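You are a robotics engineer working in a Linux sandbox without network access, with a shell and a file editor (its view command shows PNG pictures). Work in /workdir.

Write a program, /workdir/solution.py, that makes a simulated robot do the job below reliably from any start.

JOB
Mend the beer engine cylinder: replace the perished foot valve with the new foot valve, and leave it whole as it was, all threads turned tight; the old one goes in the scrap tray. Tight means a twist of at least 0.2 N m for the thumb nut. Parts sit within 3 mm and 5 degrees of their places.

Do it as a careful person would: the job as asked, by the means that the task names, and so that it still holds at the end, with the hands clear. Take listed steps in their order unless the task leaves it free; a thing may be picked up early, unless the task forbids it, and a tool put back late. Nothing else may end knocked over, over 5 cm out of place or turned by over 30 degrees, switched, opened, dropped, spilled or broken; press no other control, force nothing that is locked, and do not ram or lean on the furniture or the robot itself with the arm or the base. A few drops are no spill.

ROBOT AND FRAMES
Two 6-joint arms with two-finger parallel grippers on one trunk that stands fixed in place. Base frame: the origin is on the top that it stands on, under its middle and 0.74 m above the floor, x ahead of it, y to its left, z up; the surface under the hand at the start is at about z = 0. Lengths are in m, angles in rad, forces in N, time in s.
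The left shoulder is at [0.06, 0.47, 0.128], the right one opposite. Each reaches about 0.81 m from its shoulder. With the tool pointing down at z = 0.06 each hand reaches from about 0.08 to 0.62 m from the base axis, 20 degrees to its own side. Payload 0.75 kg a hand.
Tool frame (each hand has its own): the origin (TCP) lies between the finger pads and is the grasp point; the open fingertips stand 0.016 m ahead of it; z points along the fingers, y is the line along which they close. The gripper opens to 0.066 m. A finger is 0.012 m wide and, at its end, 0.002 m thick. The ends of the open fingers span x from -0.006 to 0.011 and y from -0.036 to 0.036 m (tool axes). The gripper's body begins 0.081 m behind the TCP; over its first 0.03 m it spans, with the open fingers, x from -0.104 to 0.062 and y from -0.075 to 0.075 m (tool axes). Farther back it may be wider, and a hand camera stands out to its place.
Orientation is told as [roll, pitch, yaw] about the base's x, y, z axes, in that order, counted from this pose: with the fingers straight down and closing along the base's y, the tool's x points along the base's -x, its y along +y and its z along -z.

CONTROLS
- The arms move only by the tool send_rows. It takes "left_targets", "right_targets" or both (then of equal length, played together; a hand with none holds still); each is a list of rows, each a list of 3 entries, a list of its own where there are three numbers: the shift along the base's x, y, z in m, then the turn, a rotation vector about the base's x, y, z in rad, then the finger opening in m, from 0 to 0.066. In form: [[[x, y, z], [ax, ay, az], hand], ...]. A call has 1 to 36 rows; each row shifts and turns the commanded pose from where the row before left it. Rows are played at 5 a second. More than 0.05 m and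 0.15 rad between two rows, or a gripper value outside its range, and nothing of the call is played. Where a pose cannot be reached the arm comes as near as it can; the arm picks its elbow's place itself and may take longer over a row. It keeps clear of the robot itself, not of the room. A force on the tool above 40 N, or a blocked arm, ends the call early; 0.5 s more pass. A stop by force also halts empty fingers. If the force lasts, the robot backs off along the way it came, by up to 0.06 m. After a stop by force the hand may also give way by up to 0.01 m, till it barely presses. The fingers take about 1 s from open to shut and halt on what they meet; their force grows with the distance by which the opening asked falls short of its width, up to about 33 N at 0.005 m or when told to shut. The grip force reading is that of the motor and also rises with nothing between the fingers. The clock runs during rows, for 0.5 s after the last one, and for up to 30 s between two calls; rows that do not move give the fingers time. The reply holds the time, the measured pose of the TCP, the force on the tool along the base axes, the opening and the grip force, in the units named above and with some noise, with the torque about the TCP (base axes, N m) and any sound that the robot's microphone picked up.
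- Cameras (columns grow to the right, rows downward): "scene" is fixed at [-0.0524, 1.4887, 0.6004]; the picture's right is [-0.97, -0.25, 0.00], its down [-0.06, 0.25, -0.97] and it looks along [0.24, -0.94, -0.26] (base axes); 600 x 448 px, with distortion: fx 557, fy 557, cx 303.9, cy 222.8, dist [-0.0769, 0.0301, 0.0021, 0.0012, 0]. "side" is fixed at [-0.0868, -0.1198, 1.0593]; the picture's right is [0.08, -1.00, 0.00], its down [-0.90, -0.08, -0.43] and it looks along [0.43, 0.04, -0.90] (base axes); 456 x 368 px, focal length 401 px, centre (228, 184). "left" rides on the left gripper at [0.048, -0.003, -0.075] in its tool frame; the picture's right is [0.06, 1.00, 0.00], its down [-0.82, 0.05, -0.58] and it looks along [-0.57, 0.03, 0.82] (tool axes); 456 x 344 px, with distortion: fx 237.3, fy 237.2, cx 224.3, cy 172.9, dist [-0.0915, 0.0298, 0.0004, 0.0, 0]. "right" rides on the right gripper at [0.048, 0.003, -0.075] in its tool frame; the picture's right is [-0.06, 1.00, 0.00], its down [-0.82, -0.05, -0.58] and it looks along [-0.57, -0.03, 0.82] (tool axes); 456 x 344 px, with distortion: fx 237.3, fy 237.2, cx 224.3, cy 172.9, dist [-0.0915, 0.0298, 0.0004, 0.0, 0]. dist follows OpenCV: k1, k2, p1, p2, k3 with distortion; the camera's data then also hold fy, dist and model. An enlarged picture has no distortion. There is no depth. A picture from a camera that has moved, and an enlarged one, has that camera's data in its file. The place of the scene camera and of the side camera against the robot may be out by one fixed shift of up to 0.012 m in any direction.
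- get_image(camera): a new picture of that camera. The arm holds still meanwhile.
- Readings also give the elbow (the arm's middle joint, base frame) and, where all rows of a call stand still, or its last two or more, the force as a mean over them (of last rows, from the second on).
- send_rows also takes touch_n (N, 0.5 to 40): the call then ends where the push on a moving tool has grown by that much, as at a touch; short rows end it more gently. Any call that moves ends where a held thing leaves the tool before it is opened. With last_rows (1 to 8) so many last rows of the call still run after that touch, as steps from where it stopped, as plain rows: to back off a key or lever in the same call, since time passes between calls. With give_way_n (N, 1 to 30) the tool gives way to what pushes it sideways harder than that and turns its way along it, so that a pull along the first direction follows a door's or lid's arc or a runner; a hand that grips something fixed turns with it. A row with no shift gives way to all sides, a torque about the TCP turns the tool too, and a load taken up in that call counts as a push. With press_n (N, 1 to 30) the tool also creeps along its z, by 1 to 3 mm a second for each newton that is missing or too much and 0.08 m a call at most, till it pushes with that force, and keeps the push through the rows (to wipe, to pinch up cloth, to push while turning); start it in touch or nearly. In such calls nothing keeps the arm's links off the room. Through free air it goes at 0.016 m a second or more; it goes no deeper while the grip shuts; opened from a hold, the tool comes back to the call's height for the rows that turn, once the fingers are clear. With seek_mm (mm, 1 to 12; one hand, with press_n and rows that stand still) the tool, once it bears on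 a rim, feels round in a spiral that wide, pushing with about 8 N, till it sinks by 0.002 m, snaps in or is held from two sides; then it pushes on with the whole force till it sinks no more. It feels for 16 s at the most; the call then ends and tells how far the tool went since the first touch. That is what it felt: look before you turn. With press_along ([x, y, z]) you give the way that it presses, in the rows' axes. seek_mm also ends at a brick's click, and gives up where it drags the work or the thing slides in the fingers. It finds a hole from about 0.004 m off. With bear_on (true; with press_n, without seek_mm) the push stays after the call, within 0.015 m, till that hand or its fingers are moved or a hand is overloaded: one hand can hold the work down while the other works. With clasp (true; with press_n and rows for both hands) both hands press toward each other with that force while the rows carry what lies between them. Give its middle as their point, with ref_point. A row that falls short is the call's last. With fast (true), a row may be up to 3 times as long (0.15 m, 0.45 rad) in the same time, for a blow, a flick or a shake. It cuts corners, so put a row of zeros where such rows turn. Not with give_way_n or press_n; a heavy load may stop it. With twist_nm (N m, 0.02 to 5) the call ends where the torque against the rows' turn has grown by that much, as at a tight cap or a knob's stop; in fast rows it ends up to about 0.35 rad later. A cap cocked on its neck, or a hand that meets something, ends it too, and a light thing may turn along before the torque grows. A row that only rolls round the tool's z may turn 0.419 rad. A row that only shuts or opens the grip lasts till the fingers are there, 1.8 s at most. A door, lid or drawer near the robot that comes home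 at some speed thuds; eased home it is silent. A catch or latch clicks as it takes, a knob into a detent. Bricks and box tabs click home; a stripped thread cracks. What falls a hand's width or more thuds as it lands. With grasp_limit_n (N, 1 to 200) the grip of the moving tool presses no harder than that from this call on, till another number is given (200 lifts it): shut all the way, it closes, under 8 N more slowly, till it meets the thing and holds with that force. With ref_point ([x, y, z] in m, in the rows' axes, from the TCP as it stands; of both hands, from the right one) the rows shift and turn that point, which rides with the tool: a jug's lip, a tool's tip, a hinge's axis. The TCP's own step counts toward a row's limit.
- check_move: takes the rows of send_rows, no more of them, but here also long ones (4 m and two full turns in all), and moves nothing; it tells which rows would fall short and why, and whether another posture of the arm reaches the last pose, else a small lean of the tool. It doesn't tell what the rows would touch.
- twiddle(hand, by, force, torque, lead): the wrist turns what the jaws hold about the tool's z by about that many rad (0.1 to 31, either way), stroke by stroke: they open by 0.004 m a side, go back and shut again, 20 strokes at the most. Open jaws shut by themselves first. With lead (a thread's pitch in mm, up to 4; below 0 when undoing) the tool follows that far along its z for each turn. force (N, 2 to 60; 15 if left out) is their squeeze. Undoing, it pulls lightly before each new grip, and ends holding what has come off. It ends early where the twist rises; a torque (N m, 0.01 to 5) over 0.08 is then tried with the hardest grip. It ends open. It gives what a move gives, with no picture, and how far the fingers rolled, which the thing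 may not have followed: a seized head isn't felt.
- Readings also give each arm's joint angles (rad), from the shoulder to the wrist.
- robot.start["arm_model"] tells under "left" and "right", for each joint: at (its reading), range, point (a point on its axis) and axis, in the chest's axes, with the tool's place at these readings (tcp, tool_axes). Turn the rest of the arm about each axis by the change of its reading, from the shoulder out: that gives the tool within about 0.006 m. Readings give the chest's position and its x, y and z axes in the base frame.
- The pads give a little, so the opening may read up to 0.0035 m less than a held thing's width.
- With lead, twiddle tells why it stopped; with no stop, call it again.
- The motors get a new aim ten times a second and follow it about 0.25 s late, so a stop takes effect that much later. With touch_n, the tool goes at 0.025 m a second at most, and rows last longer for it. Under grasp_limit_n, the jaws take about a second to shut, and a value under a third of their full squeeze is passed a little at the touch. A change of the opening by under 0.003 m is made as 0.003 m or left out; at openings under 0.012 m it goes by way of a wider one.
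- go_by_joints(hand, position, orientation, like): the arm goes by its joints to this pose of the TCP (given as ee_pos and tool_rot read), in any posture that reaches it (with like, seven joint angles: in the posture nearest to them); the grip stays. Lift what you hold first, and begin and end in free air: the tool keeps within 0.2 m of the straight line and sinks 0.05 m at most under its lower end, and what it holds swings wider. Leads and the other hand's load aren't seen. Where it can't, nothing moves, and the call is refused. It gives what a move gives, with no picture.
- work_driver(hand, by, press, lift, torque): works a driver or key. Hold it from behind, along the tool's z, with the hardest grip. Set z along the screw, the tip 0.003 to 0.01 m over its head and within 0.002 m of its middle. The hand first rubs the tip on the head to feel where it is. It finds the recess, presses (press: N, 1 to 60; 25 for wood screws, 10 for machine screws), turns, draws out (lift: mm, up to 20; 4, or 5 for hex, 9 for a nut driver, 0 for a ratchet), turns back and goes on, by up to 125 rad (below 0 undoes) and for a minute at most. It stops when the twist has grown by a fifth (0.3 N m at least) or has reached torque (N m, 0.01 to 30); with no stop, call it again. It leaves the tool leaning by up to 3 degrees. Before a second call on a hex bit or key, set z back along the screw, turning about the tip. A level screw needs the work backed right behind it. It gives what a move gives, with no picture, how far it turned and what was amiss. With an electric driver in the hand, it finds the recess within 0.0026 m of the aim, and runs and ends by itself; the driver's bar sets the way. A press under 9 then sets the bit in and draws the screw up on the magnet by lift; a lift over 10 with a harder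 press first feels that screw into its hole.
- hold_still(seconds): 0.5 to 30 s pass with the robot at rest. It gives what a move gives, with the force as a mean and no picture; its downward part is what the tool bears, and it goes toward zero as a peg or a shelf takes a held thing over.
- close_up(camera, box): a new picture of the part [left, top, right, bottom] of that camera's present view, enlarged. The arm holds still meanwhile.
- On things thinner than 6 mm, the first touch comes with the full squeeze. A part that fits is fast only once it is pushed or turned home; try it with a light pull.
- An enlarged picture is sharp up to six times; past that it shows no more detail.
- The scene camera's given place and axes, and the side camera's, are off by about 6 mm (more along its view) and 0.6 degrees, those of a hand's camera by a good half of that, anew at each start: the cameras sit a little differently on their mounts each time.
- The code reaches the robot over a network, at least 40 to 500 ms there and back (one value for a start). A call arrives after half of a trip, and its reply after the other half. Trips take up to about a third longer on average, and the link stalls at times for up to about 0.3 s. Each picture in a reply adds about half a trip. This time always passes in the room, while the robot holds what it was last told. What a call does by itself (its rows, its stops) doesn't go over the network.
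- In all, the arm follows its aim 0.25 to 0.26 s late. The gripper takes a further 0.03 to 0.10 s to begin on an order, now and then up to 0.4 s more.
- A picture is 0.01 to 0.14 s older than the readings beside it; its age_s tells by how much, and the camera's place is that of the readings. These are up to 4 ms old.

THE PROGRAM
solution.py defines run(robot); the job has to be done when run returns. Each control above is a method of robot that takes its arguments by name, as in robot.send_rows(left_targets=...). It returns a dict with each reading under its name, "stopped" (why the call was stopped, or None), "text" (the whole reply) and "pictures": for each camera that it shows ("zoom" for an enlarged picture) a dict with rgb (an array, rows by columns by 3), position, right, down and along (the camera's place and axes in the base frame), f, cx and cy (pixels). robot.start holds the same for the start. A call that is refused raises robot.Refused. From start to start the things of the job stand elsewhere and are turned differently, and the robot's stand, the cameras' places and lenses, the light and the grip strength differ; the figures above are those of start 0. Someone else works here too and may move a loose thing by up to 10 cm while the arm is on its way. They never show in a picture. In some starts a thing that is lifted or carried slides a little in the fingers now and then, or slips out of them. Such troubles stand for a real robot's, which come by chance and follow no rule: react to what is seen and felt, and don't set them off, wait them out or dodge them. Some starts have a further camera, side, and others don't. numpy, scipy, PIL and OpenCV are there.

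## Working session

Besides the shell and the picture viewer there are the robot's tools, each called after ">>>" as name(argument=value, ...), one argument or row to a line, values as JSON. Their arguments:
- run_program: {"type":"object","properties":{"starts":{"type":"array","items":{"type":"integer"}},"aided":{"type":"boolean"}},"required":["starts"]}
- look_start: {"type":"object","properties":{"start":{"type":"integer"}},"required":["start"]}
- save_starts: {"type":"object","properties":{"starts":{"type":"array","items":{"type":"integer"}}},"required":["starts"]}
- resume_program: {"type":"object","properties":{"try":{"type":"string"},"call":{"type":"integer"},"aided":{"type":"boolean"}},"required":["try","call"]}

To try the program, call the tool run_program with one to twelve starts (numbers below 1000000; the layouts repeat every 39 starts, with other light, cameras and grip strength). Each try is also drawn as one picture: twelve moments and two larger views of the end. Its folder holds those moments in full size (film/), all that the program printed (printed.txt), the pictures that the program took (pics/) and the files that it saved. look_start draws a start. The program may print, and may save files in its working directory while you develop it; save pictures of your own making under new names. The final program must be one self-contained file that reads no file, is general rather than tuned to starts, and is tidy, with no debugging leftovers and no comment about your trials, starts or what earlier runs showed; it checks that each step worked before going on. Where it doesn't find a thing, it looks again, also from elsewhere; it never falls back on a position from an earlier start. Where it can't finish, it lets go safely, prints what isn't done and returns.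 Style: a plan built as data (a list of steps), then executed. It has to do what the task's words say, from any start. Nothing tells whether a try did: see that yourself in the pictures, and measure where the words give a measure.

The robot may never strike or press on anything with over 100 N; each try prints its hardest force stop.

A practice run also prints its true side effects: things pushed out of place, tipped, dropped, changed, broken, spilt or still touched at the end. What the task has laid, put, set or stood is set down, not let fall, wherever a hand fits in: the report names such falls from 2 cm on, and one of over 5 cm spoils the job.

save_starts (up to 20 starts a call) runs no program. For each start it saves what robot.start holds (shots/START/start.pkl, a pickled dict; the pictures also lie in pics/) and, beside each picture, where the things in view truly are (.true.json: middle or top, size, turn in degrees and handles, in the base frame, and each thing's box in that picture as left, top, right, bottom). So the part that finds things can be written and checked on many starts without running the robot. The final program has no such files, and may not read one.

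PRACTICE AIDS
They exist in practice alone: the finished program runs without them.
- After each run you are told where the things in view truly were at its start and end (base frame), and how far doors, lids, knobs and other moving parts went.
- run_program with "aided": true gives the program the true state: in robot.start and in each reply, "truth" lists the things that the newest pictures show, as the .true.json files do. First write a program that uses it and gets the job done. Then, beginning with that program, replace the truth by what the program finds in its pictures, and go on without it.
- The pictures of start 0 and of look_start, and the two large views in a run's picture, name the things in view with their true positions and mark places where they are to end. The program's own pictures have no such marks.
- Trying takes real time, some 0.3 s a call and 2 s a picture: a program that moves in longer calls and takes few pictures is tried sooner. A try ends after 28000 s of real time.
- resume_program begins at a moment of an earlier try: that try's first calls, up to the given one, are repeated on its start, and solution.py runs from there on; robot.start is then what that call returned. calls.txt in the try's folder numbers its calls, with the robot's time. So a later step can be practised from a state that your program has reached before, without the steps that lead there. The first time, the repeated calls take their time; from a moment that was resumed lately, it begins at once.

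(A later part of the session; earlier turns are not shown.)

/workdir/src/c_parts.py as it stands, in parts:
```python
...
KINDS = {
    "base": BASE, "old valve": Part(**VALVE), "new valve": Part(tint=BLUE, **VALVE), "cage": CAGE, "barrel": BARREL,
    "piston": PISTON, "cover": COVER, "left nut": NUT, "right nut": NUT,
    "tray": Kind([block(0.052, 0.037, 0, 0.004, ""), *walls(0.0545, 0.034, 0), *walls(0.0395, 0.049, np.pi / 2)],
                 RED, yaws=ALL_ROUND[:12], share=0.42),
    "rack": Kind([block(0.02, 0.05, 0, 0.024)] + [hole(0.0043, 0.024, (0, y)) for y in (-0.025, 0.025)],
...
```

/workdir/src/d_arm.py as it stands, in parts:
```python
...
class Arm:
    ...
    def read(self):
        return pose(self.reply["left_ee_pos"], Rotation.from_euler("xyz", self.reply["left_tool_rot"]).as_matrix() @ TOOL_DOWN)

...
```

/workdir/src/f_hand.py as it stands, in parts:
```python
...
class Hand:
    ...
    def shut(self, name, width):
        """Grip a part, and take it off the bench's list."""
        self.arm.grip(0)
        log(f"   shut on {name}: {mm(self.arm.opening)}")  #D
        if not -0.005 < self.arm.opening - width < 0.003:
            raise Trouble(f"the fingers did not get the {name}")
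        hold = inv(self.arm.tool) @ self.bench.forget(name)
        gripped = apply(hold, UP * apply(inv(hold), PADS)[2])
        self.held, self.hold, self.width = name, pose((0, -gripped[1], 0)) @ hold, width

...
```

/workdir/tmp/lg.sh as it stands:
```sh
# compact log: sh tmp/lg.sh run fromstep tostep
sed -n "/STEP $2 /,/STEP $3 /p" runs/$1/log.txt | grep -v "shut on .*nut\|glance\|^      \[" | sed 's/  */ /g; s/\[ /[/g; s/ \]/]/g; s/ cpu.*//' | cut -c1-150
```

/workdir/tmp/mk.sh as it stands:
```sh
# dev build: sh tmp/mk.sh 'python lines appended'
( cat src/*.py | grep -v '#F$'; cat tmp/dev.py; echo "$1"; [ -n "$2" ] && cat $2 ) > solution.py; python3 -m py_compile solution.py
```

```bash
cd /workdir && cat src/h_work.py
```

```text
# ---------------------------------------------------------------- the work

SWING = 2.8
FREE_NUT = 0.171
PECKS = [(0, 0), (0, 0)] + [(r * np.cos(a), r * np.sin(a)) for r in (0.0013, 0.0026) for a in np.arange(6) * 2.618 + 400 * r]


class Fitter:
    """The steps of the job; each may be begun again after a trouble."""

    def __init__(self, robot):
        self.arm, self.bench = Arm(robot), Bench()
        self.hand = Hand(self.arm, self.bench)
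        self.look = Lookout(self.hand)

    def survey(self):
        """Find the cylinder, calibrate the arm on it, and find the other things."""
        arm, bench, look = self.arm, self.bench, self.look
        if not arm.cal.sights:
            look.find_cylinder()
        bench.note("base", np.eye(4))
        for name in ["old valve", "cage"] + OUTSIDE:
            bench.note(name, SEATS[name])
        sights = 0
        for turn, lean in SIDES:
            bench.note("arm's foot", pose(arm.waist))
            bench.note("mast", inv(arm.cal.base))
            if sights < 4 and look.stand_off(UP * 0.05, turn, lean, 0.34):
                sights += look.sight()
        if sights < 3:
            raise Trouble("the cylinder was not made out from enough sides")
        look.sweep(["leaflet", "tray", "new valve"], 4)
        if not any(look.sight_fingers() for _ in look.views(self.clear_place("cage"), 0.25)):
            raise Trouble("the fingers were not made out")

    def clear_place(self, name):
        """A place to stand a part, which has just been seen to be free."""
        seen = None
        for x, y in SWEEP:
            place = self.bench.free_place(name, self.arm.waist)
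            if place is not None and seen is not None and np.linalg.norm(place - seen) < 0.05:
                return place
            seen = np.array([x, y, 0]) if place is None else place
            if any(self.look.views(seen)):
                self.look.glance()
        if place is None:
            raise Trouble(f"there is no free place for the {name}")
        return place

    def grips(self, name):
        """The proper grips on an upright part, as options for the hand; each gives the part's pose and its hold."""
        part, T = KINDS[name], self.bench.things[name]
        if tilt_of(T) > 12 * DEG:
            return []
        seated = self.bench.on_cylinder(name)
        poses = [standing(*T[:3, 3], angle * DEG + (0 if seated else yaw_of(T)))
                 for angle in (part.seat_spins if seated else part.spins)]
        return [(T @ inv(part.hold), 0.6 * (seated and k > 0), (T, part.hold)) for k, T in enumerate(poses)]

    def slanted_grips(self, name):
        """Grips across a round part in any pose; the best let it be set down the most upright."""
        part, T = KINDS[name], self.bench.things[name]
        tilt, options = tilt_of(T), []
        spins = [np.arctan2(-T[2, 1], -T[2, 0])] if np.sin(tilt) > 0.25 else np.array(ALL_ROUND) * DEG
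        for slant in np.arange(0, np.pi, 6 * DEG):
            end = part.rest_for(slant)
            leans = abs(tilt - slant), abs(end - slant)
            for angle, flip in [(angle, flip) for angle in spins for flip in (0, np.pi) if max(leans) < MOST_LEAN]:
                hold = inv(pose(UP * part.girth[0]) @ pitched(-slant) @ pose(axes=tool_axes(flip)) @ pose(-PADS - (0.003, 0, 0)))
                options.append((T @ spin(angle) @ inv(hold), 2 * max(leans) + 3 * end, (T @ spin(angle), hold)))
        return options

    def best_grip(self, name, grips, opening):
        bench = self.bench
        beside = [other for other in bench.things if other == name or bench.on_cylinder(name) and bench.on_cylinder(other)]
        return self.hand.choose(grips(name), opening, beside)

    def take(self, name, grips, width):
        """Grip a part and lift it clear; grips gives the ways to do so from where it is."""
        arm, bench, hand, look = self.arm, self.bench, self.hand, self.look
        opening = min(width + 0.018, OPEN)
        for _ in range(4):
            grip = self.best_grip(name, grips, opening)
            if grip is None:
                raise Trouble(f"the hand has no room at the {name}")
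            T, hold = grip
            bench.note(name, T)
            hand.travel(hand.hover(T @ inv(hold), opening, 0.02), opening)
            if bench.on_cylinder(name):
                look.sight()
            if look.confirm(name):
                break
        else:
            raise Trouble(f"the {name} does not stay where it is seen")
        goal = bench.things[name] @ inv(hold)
        arm.plumb(raised(goal, 0.022))
        arm.settle(raised(goal, 0.022), 0.001)
        arm.settle(goal, speed=0.03)
        dev_show(self, "grip at", goal)  #D
        hand.shut(name, width)
        arm.go(raised(arm.tool, 0.015), 0.03, touching=True)
        hand.rise()

    def set_down(self, places, opening, but=()):
        """Set the held part down in the best of some poses, each with its penalty."""
        hand, name = self.hand, self.hand.held
        T = hand.choose([(T @ inv(hand.hold), penalty, T) for T, penalty in places], opening, but)
        if T is None:
            raise Trouble(f"the hand has no room to set the {name} down")
        hand.travel(hand.hover(T @ inv(hand.hold), opening, 0.02))
        self.look.regard_load()
        self.lower(T)
        hand.let_go(opening)
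        hand.rise()

    def lower(self, T):
        """Bring the held part straight down till it just bears on what is under it at T."""
        arm, goal = self.arm, T @ inv(self.hand.hold)
        if arm.tool[2, 3] > goal[2, 3] + 0.012:
            arm.plumb(raised(goal, 0.007), 0.06)
        arm.go(goal, 0.015, touching=True)
        for _ in range(5):
            height = arm.tool[2, 3]
            dev_show(self, "lowered", goal)  #D
            arm.rows([np.r_[0, 0, -0.0012, 0, 0, 0]])
            if height - arm.tool[2, 3] < 0.0005:
                break
        dev_show(self, "bears", goal)  #D

    def put_by(self, name, place, tilt=0.0):
        """Set the held part down on the bench, and look how it has come to rest."""
        places = [(pose(place) @ KINDS[name].resting(tilt, angle * DEG), 0) for angle in ALL_ROUND]
        self.set_down(places, min(self.hand.width + 0.018, OPEN))
        self.look.confirm(name)

    def stand_up(self, name):
        """Have a part stand where the hand has room for the proper grip; one that lies is turned up in stages."""
        part, bench, hand = KINDS[name], self.bench, self.hand
        for _ in range(8):
            if hand.held != name:
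                if self.best_grip(name, self.grips, part.opening) is not None:
                    return
                if part.girth is None:
                    raise Trouble(f"the hand has no room at the {name}")
                place = apply(bench.things[name], part.middle) * (1, 1, 0)
                if "rack" not in bench.things and any(self.look.views(place)):
                    self.look.glance(["rack"], place, 0.1)
                self.take(name, self.slanted_grips, part.girth[1])
            self.put_by(name, self.clear_place(name), part.rest_for(np.arccos(-hand.hold[2, 2])))
        raise Trouble(f"the {name} does not stand")

    def fetch(self, name):
        """Have a part in the proper grip."""
        part, hand = KINDS[name], self.hand
        if hand.held != name or hand.width != part.width or tilt_of(inv(part.hold) @ hand.hold) > 10 * DEG:
            self.stand_up(name)
            self.take(name, self.grips, part.width)

    def park(self, name):
        """Take a part off the cylinder and stand it on the bench."""
        if self.hand.held == name or self.bench.on_cylinder(name):
            place = self.clear_place(name)
            self.fetch(name)
            self.put_by(name, place)

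    def in_tray(self, name):
        place = apply(inv(self.bench.things["tray"]) @ self.bench.things[name], KINDS[name].middle)
        return np.abs(place / (0.05, 0.036, 0.035)).max() < 1

    def scrap(self, name):
        """Set a part down in the scrap tray."""
        arm, bench, look, part = self.arm, self.bench, self.look, KINDS[name]
        if self.hand.held != name and self.in_tray(name):
            return
        self.fetch(name)
        any(look.views(bench.things["tray"][:3, 3]))
        look.confirm("tray")
        tray = bench.things["tray"]
        places = [(pose(apply(tray, (x, y, 0.004))) @ part.resting(-lean * DEG, arm.heading(tray[:3, 3])) @ spin(angle * DEG),
                   lean / 8 + 40 * np.hypot(x, y))
                  for x, y in ((0, 0), (0.02, 0), (-0.02, 0)) for lean in (0, 12, 24) for angle in ALL_ROUND[::2]]
        self.set_down(places, 0.026)
        any(look.views(tray[:3, 3]))
        look.confirm("tray")
        if not self.in_tray(name):
            look.confirm(name)
            raise Trouble(f"the {name} is not in the tray")

    def enter(self, T, gate, host):
        """Feed the held part, upright as at T, into a close fit; where it stays on the rim, try beside."""
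        arm, hand = self.arm, self.hand
        top = self.bench.things[host]
        centre = T[:3, 3] + apply(top, UP * (gate - top[2, 3]))
        for attempt, (dx, dy) in enumerate(PECKS):
            above = pose((centre[0] + dx, centre[1] + dy, gate + 0.004), T[:3, :3])
            arm.plumb(above @ inv(hand.hold), 0.06 if not attempt else 0.02)
            if attempt == 1 or (not attempt and gate == max(KINDS[hand.held].gates)):
                self.look.regard_load()
                self.look.sight()
            goal = above @ inv(hand.hold)
            arm.settle(goal, 0.0004, hand.hold[:3, 3], 0.02)
            dev_show(self, f"gate {gate} try {attempt}", goal, hand.hold[:3, 3])  #D
            arm.go(raised(goal, -0.0085), 0.012, touching=True)
            for _ in range(2):
                dev_show(self, "  in?", goal, hand.hold[:3, 3])  #D
                if (arm.tool @ hand.hold)[2, 3] < gate - 0.002:
                    return
                arm.rows([np.r_[0, 0, -0.002, 0, 0, 0]])
        raise Trouble(f"the {hand.held} does not go in")

    def seat(self, name):
        """Put a part in its place on the cylinder."""
        bench, hand, part = self.bench, self.hand, KINDS[name]
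        self.fetch(name)
        seats = [(SEATS[name] @ spin(angle * DEG), 2.0 * bool(angle)) for angle in part.seat_spins]
        T = hand.choose([(T @ inv(hand.hold), penalty, T) for T, penalty in seats], part.opening,
                        [n for n in bench.things if bench.on_cylinder(n)])
        if T is None:
            raise Trouble(f"the hand has no room at the {name}'s seat")
        hand.travel(hand.hover(T @ inv(hand.hold), part.opening))
        self.look.regard_load()
        for gate, host in part.gates.items():
            self.enter(T, gate, host)
        self.lower(T)
        hand.let_go(part.opening)
        hand.rise()
        self.look.sight()
        self.look.confirm(name)
        self.check_seat(name)

    def check_seat(self, name):
        T = self.bench.things[name]
        if np.linalg.norm(T[:3, 3] - SEATS[name][:3, 3]) > 0.0028 or tilt_of(T) > 3 * DEG:
            raise Trouble(f"the {name} does not sit in its place")

    def wind(self, end):
        """Turn the open fingers to one end of the wrist's swing."""
        self.arm.roll(self.arm.q[5] - end)

    def nut_grip(self, T):
        """The tool's pose, at its present yaw, with a nut at T on its axis."""
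        return pose(T[:3, 3] + UP * (NUT.tip + TIP_Z), tool_axes(tool_angles(self.arm.tool)[0]))

    def over_rod(self, name, opening=None):
        """Bring the hand over a nut's rod, ready for pure turns of the wrist."""
        place = SEATS[name][:3, 3] + UP * 0.03
        self.hand.travel(self.hand.hover(pose(place, tool_axes(self.arm.heading(place))), NUT.opening, 0.025), opening)
        self.arm.take_aim()

    def unscrew(self, name):
        """Spin a nut off its rod and stand it on the bench."""
        arm, bench, hand, look = self.arm, self.bench, self.hand, self.look
        place = self.clear_place(name)
        if hand.held != name and bench.on_cylinder(name):
            self.over_rod(name, NUT.opening - 0.008)
            look.sight()
            look.landmark = BASE.solids
            look.confirm(name)
            for _ in range(14):
                self.wind(-SWING)
                T = bench.things[name]
                arm.settle(self.nut_grip(T), 0.001, speed=0.05)
                hand.shut(name, NUT.width)
                height = arm.tool[2, 3]
                arm.roll(-2 * SWING, 0.008 if T[2, 3] > FREE_NUT - 0.0022 else 0.001)
                dev_show(self, "stroke", self.nut_grip(T))  #D
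                if arm.tool[2, 3] > height + 0.0035:
                    break
                hand.let_go(NUT.opening - 0.008)
                bench.note(name, raised(T, min(PITCH * SWING / np.pi, FREE_NUT - T[2, 3])))
            else:
                raise Trouble(f"the {name} does not come off")
        if hand.held == name:
            self.put_by(name, place)

    def screw(self, name):
        """Put a nut on its rod and turn it tight."""
        arm, bench, hand, look = self.arm, self.bench, self.hand, self.look
        self.fetch(name)
        self.over_rod(name)
        self.wind(SWING)
        look.regard_load()
        T = standing(*SEATS[name][:2, 3], FREE_NUT, yaw_of(arm.tool @ hand.hold))
        self.enter(T, ROD_TOP, "base")
        self.lower(T)
        for stroke in range(12):
            tight = arm.roll(2 * SWING, -0.001, 0.41 if stroke < 5 else 0.15, twist_nm=0.3)
            dev_show(self, "stroke", self.nut_grip(T))  #D
            hand.let_go(NUT.opening - 0.008)
            T = raised(T, max(-PITCH * SWING / np.pi, SEATS[name][2, 3] - T[2, 3]))
            bench.note(name, T)
            if tight:
                break
            self.wind(SWING)
            arm.settle(self.nut_grip(T), 0.001, speed=0.05)
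            hand.shut(name, NUT.width)
        hand.rise()
        look.confirm(name)
        self.check_seat(name)

    def withdraw(self):
        """Leave the hand open and high above the bench, near the arm's foot."""
        heading = self.arm.heading(np.zeros(3)) + 30 * DEG
        self.hand.travel(standing(*self.arm.waist[:2], 0.3, heading) @ pose((0.22, 0, 0), TOOL_DOWN), OPEN)

    def recover(self):
        """After a trouble: give up a part that is no longer in the fingers, and get into free air."""
        arm, hand = self.arm, self.hand
        if hand.held and arm.opening < 0.004:
            hand.let_go(KINDS[hand.held].opening)
        if not hand.held and not arm.asked:
            arm.grip(min(arm.opening + 0.018, OPEN))
        hand.rise()
```

```bash
cd /workdir && python3 - <<'E'
import re
p='src/f_hand.py'; s=open(p).read()
s=s.replace("""        if not -0.005 < self.arm.opening - width < 0.003:""","""        if not width - (max(0.35 * width, 0.005) if KINDS[name].soft else 0.005) < self.arm.opening < width + 0.003:""")
open(p,'w').write(s)
E
sh tmp/mk.sh 'LAST=99'
```

```text
(no output)
```

>>> run_program(
  starts=[0,1],
)

```text
start 0: the program ran to its end; ended at 528 s after 368 calls; force stops 4, the hardest at 44 N; side effects: cylinder valve is still touched; picture: runs/027_start0/film.png
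truly, at the start (base frame, m): foot valve middle [0.47, 0.219, 0.017], turned 52.0 degrees; steel barrel middle [0.3, 0.162, 0.097], turned -94.0 degrees; piston middle [0.3, 0.161, 0.136], turned -94.0 degrees; top cover middle [0.3, 0.162, 0.165], turned -94.0 degrees; thumb nut middle [0.304, 0.211, 0.172], turned -94.0 degrees; thumb nut middle [0.296, 0.112, 0.172], turned -94.0 degrees; scrap tray top [0.414, 0.114, 0.004], turned 49.0 degrees; tasting glass middle [0.285, -0.645, 0.035], turned 86.0 degrees; tasting glass middle [0.373, -0.652, 0.035], turned 86.0 degrees; tasting glass middle [0.197, -0.638, 0.035], turned 86.0 degrees; valve spindle middle [0.344, -0.243, 0.043], turned 86.0 degrees; coil spring middle [0.286, -0.239, 0.037], turned 86.0 degrees; leaflet middle [0.577, -0.382, 0.133], turned -94.0 degrees; red miniature middle [0.365, -0.736, 0.053], turned -94.0 degrees; scrap tray middle [0.414, 0.114, 0.013], turned 49.0 degrees; sealing ring middle [0.29, -0.181, 0.033], turned 86.0 degrees
truly, at the end (base frame, m): foot valve middle [0.303, 0.157, 0.07], turned 23.0 degrees; valve cage middle [0.407, 0.464, 0.013], turned -35.0 degrees; steel barrel middle [0.041, 0.128, 0.058], turned -154.0 degrees; piston middle [0.145, 0.03, 0.076], turned -109.0 degrees; top cover middle [0.35, 0.343, 0.016], turned -64.0 degrees; thumb nut middle [0.161, 0.172, 0.007], turned 100.0 degrees; thumb nut middle [0.157, 0.105, 0.007], turned 98.0 degrees; perished foot valve middle [0.399, 0.126, 0.018], turned 140.0 degrees; scrap tray top [0.413, 0.113, 0.004], turned 49.0 degrees; scrap tray middle [0.413, 0.113, 0.013], turned 49.0 degrees; leaflet middle [0.603, 0.084, 0.133], turned -96.0 degrees; sealing ring middle [0.29, -0.181, 0.033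], turned 86.0 degrees; tasting glass middle [0.285, -0.645, 0.035], turned 86.0 degrees; measure badge middle [0.348, -0.187, 0.022], turned -94.0 degrees; tasting glass middle [0.373, -0.652, 0.035], turned 86.0 degrees; tasting glass middle [0.197, -0.638, 0.035], turned 86.0 degrees
Trouble while trying to fit the new valve: the arm was stopped (stopped in row 5 (left hand): the force on the tool passed its limit at 44 N (the readings are from after the stop); the commanded pose is now the measured one)
Trouble while trying to fit the new valve: the arm was stopped (stopped in row 4 (left hand): the force on the tool passed its limit at 43 N (the readings are from after the stop); the commanded pose is now the measured one)
Trouble while trying to fit the new valve: the arm was stopped (stopped in row 6 (left hand): the force on the tool passed its limit at 43 N (the readings are from after the stop); the commanded pose is now the measured one)
Trouble while trying to fit the new valve: the arm was stopped (stopped in row 5 (left hand): the force on the tool passed its limit at 40 N (the readings are from after the stop); the commanded pose is now the measured one)
Not done: fit the new valve; put back the valve cage; put back the barrel; put back the piston; put back the cover; screw the left nut tight; screw the right nut tight; take the hand clear

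start 1: the program ran to its end; ended at 1089 s after 847 calls; force stops 0; side effects: none; picture: runs/027_start1/film.png
truly, at the start (base frame, m): foot valve middle [0.344, 0.364, 0.014], turned 38.0 degrees; valve cage middle [0.225, 0.242, 0.047], turned -88.0 degrees; steel barrel middle [0.225, 0.242, 0.097], turned -88.0 degrees; piston middle [0.225, 0.242, 0.136], turned -88.0 degrees; top cover middle [0.225, 0.242, 0.165], turned -88.0 degrees; thumb nut middle [0.223, 0.292, 0.172], turned -88.0 degrees; thumb nut middle [0.227, 0.192, 0.172], turned -88.0 degrees; scrap tray top [0.36, 0.081, 0.004], turned -119.0 degrees; tasting glass middle [0.307, -0.561, 0.035], turned 92.0 degrees; tasting glass middle [0.219, -0.564, 0.035], turned 92.0 degrees; tasting glass middle [0.395, -0.557, 0.035], turned 92.0 degrees; red miniature middle [0.398, -0.642, 0.053], turned -88.0 degrees; blue miniature middle [0.4, -0.708, 0.053], turned -88.0 degrees; leaflet middle [0.537, 0.202, 0.133], turned -88.0 degrees; leaflet middle [0.565, -0.264, 0.133], turned -88.0 degrees; green miniature middle [0.403, -0.774, 0.053], turned -88.0 degrees
truly, at the end (base frame, m): foot valve middle [0.225, 0.242, 0.035], turned 133.0 degrees; valve cage middle [0.225, 0.242, 0.047], turned -87.0 degrees; steel barrel middle [0.225, 0.242, 0.097], turned -165.0 degrees; piston middle [0.225, 0.243, 0.137], turned -89.0 degrees; top cover middle [0.225, 0.243, 0.168], turned -87.0 degrees; thumb nut middle [0.223, 0.292, 0.17], turned 154.0 degrees; thumb nut middle [0.224, 0.067, 0.007], turned -117.0 degrees; perished foot valve middle [0.352, 0.087, 0.021], turned -79.0 degrees; scrap tray top [0.36, 0.081, 0.004], turned -119.0 degrees; tasting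 glass middle [0.307, -0.561, 0.035], turned 92.0 degrees; tasting glass middle [0.219, -0.564, 0.035], turned 92.0 degrees; tasting glass middle [0.395, -0.557, 0.035], turned 92.0 degrees; red miniature middle [0.398, -0.642, 0.053], turned -88.0 degrees; blue miniature middle [0.4, -0.708, 0.053], turned -88.0 degrees; leaflet middle [0.565, -0.264, 0.133], turned -88.0 degrees; green miniature middle [0.403, -0.774, 0.053], turned -88.0 degrees
Trouble while trying to screw the left nut tight: the arm was stopped (stopped in row 32 (left hand): the torque grew by the amount asked; the commanded pose is now the measured one)
Trouble while trying to screw the left nut tight: the arm was stopped (stopped in row 3 (left hand): the held thing left the tool; the commanded pose is now the measured one)
Trouble while trying to screw the left nut tight: the hand has no room at the left nut
Trouble while trying to screw the left nut tight: the hand has no room at the left nut
Not done: screw the left nut tight; screw the right nut tight; take the hand clear
```

```bash
cd /workdir; sh tmp/lg.sh 027_start0 9 10; echo ======; sh tmp/lg.sh 027_start1 1 2
```

```text
STEP 9 fit the new valve t=469 call 317
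 choose room 0.028 yaw -18.9 lean [-1.5 -4.3] at [166.3 68.4 41.3]
 choose room 0.028 yaw -18.9 lean [-1.5 -4.3] at [166.3 68.4 41.3]
 [076_new_valve] share 0.68 n 430 d [-0.5 1.5 -0.7] [-0. -0. -0.] at [165.1 70.2 0.5] tilt 0.0 yaw 30.1
 grip at t=476 off [-0.3 0.5 -0.6] [-0. 0.1 0.1] F [0.7, -1.0, -2.0] Tz -0.01 o 30.4 q5 0.23
 shut on new valve: 9.5
 choose room 0.028 yaw -49.2 lean [-3.2 -3.] at [-0.1 0.1 57.6]
 [077_held] share 0.53 n 206 d [2.2 0.4 1.1] [-0.7 7.9 0.7] at [5. 0.3 40.6] tilt 167.7 yaw 130.9
 [078_held] share 0.53 n 198 d [-0.9 0.3 0.] [-0.7 -2.4 0.3] at [4.1 0.6 40.6] tilt 170.1 yaw 131.3
 [079_sight] share 0.72 n 272 d [-0.5 -0.5 1.1] [-0.2 -0. 0.] 
 STOP stopped in row 5 (left hand): the force on the tool passed its limit at 44 N (the readings are from after the stop); the commanded pose is now t
TROUBLE the arm was stopped (stopped in row 5 (left hand): the force on the tool passed its limit at 44 N (the readings are from after the stop); the 
 choose room 0.028 yaw -48.3 lean [-8.2 -5.6] at [-1.7 2.3 58.7]
 [080_held] share 0.56 n 207 d [-0.9 0.1 -1.1] [-0.3 -3.4 0.2] at [3.3 0.7 39.5] tilt 173.4 yaw 131.7
 [081_held] share 0.56 n 213 d [-0.3 0.2 0.1] [-0.3 -0.5 0.4] at [2.9 0.9 39.6] tilt 173.7 yaw 132.1
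 [082_sight] share 0.74 n 253 d [0.2 -0.2 0.3] [-0.1 -0.1 0.] 
 STOP stopped in row 4 (left hand): the force on the tool passed its limit at 43 N (the readings are from after the stop); the commanded pose is now t
TROUBLE the arm was stopped (stopped in row 4 (left hand): the force on the tool passed its limit at 43 N (the readings are from after the stop); the 
 choose room 0.028 yaw -47.8 lean [-5.7 -2.5] at [-0.4 1.2 57.7]
 [083_held] share 0.52 n 209 d [2.2 -0.2 1.2] [0.3 6.9 -0.] at [5.1 0.7 40.9] tilt 167.1 yaw 131.7
 [084_held] share 0.53 n 192 d [-0.3 0.1 -0.3] [-0.4 -1.1 0.5] at [4.8 0.9 40.6] tilt 168.1 yaw 132.2
 [085_sight] share 0.74 n 260 d [0.1 0. 0.2] [-0.1 -0.1 0.] 
 STOP stopped in row 6 (left hand): the force on the tool passed its limit at 43 N (the readings are from after the stop); the commanded pose is now t
TROUBLE the arm was stopped (stopped in row 6 (left hand): the force on the tool passed its limit at 43 N (the readings are from after the stop); the 
 choose room 0.028 yaw -47.2 lean [-10. -6.3] at [-1.9 3. 58.7]
 [086_held] share 0.57 n 200 d [-1.1 0. -0.5] [0.1 -3.5 0.2] at [3.7 0.9 40.1] tilt 171.5 yaw 132.6
 [087_held] share 0.56 n 214 d [-0.6 0.1 -0.6] [-0.1 -2. 0.3] at [3.1 1. 39.5] tilt 173.4 yaw 133.0
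 [088_sight] share 0.75 n 279 d [-0. -0.1 0.3] [-0.1 -0.1 -0.] 
 STOP stopped in row 5 (left hand): the force on the tool passed its limit at 40 N (the readings are from after the stop); the commanded pose is now t
TROUBLE the arm was stopped (stopped in row 5 (left hand): the force on the tool passed its limit at 40 N (the readings are from after the stop); the 
======
STEP 1 stand the new valve upright t=54 call 31
 [019_rack] share 0.64 n 231 d [1.5 0.7 -0.] [-0. -0. 0.2] at [154.9 200.3 -0.] tilt 0.0 yaw 0.2
 choose room 0.028 yaw 55.9 lean [15.3 -10.4] at [123.4 115. 21.9]
 [021_new_valve] share 0.66 n 307 d [-1. -0.7 3.4] [-0.1 -1.2 0.2] at [131.7 128. 23.3] tilt 121.1 yaw 54.4
 grip at t=68 off [-0.2 0.1 0.8] [-0.2 -0.1 0.2] F [2.4, -1.2, -2.2] Tz 0.0 o 46.1 q5 1.90
 shut on new valve: 21.7
 choose room 0.028 yaw 90.4 lean [-45. -0.1] at [84. 290.2 18.1]
 [023_held] share 0.54 n 243 d [-1.2 -0.1 0.5] [0.1 0. -0.4] at [-14.7 -0.1 8.2] tilt 78.0 yaw -179.9
 lowered t=82 off [2.3 2. -0.3] [0.2 -0.2 0.5] F [-1.3, -1.1, 0.0] Tz -0.01 o 21.7 q5 0.47
 bears t=83 off [2.5 2.1 -0.7] [-0. -0.4 0.5] F [-2.7, -0.2, 7.1] Tz 0.03 o 21.7 q5 0.46
 [024_new_valve] share 0.61 n 341 d [-0.5 -0.3 -0.4] [-0.6 1.3 0.3] at [85.9 296. 2.] tilt 56.4 yaw -90.6
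 choose room 0.012 yaw 91.4 lean [26.4 0.7] at [86.3 278.4 23.4]
 [025_new_valve] share 0.66 n 380 d [0.3 -1.1 -0.1] [0.2 -0.5 -0.1] at [86.2 294.9 1.8] tilt 56.6 yaw -87.9
 grip at t=96 off [-0.1 -0.5 -0.3] [0.1 -0.2 0.3] F [1.4, 0.1, -1.8] Tz -0.03 o 45.6 q5 2.20
 shut on new valve: 21.7
 choose room 0.028 yaw 0.5 lean [0. 29.9] at [92.4 280. 27.]
 [027_held] share 0.61 n 223 d [-0. -0. -1.8] [-0.1 0.2 0.4] at [-6.3 -0.1 25.8] tilt 150.3 yaw 1.0
 lowered t=109 off [-0.8 2.3 1.4] [0. 0.1 0.6] F [1.3, 0.2, 3.0] Tz -0.03 o 21.7 q5 -0.11
 bears t=110 off [-0.8 2.3 1.4] [0. 0.1 0.7] F [0.4, 0.5, 4.1] Tz -0.07 o 21.7 q5 -0.11
 [028_new_valve] share 0.85 n 296 d [-0.4 -0.2 -0.9] [0. -0.5 -0.] at [82.7 282.1 0.5] tilt 0.3 yaw -179.3
 choose room 0.028 yaw 11.7 lean [0.9 -4.4] at [83.5 282.3 40.6]
STEP 2 take off the left nut t=113 call 74
```

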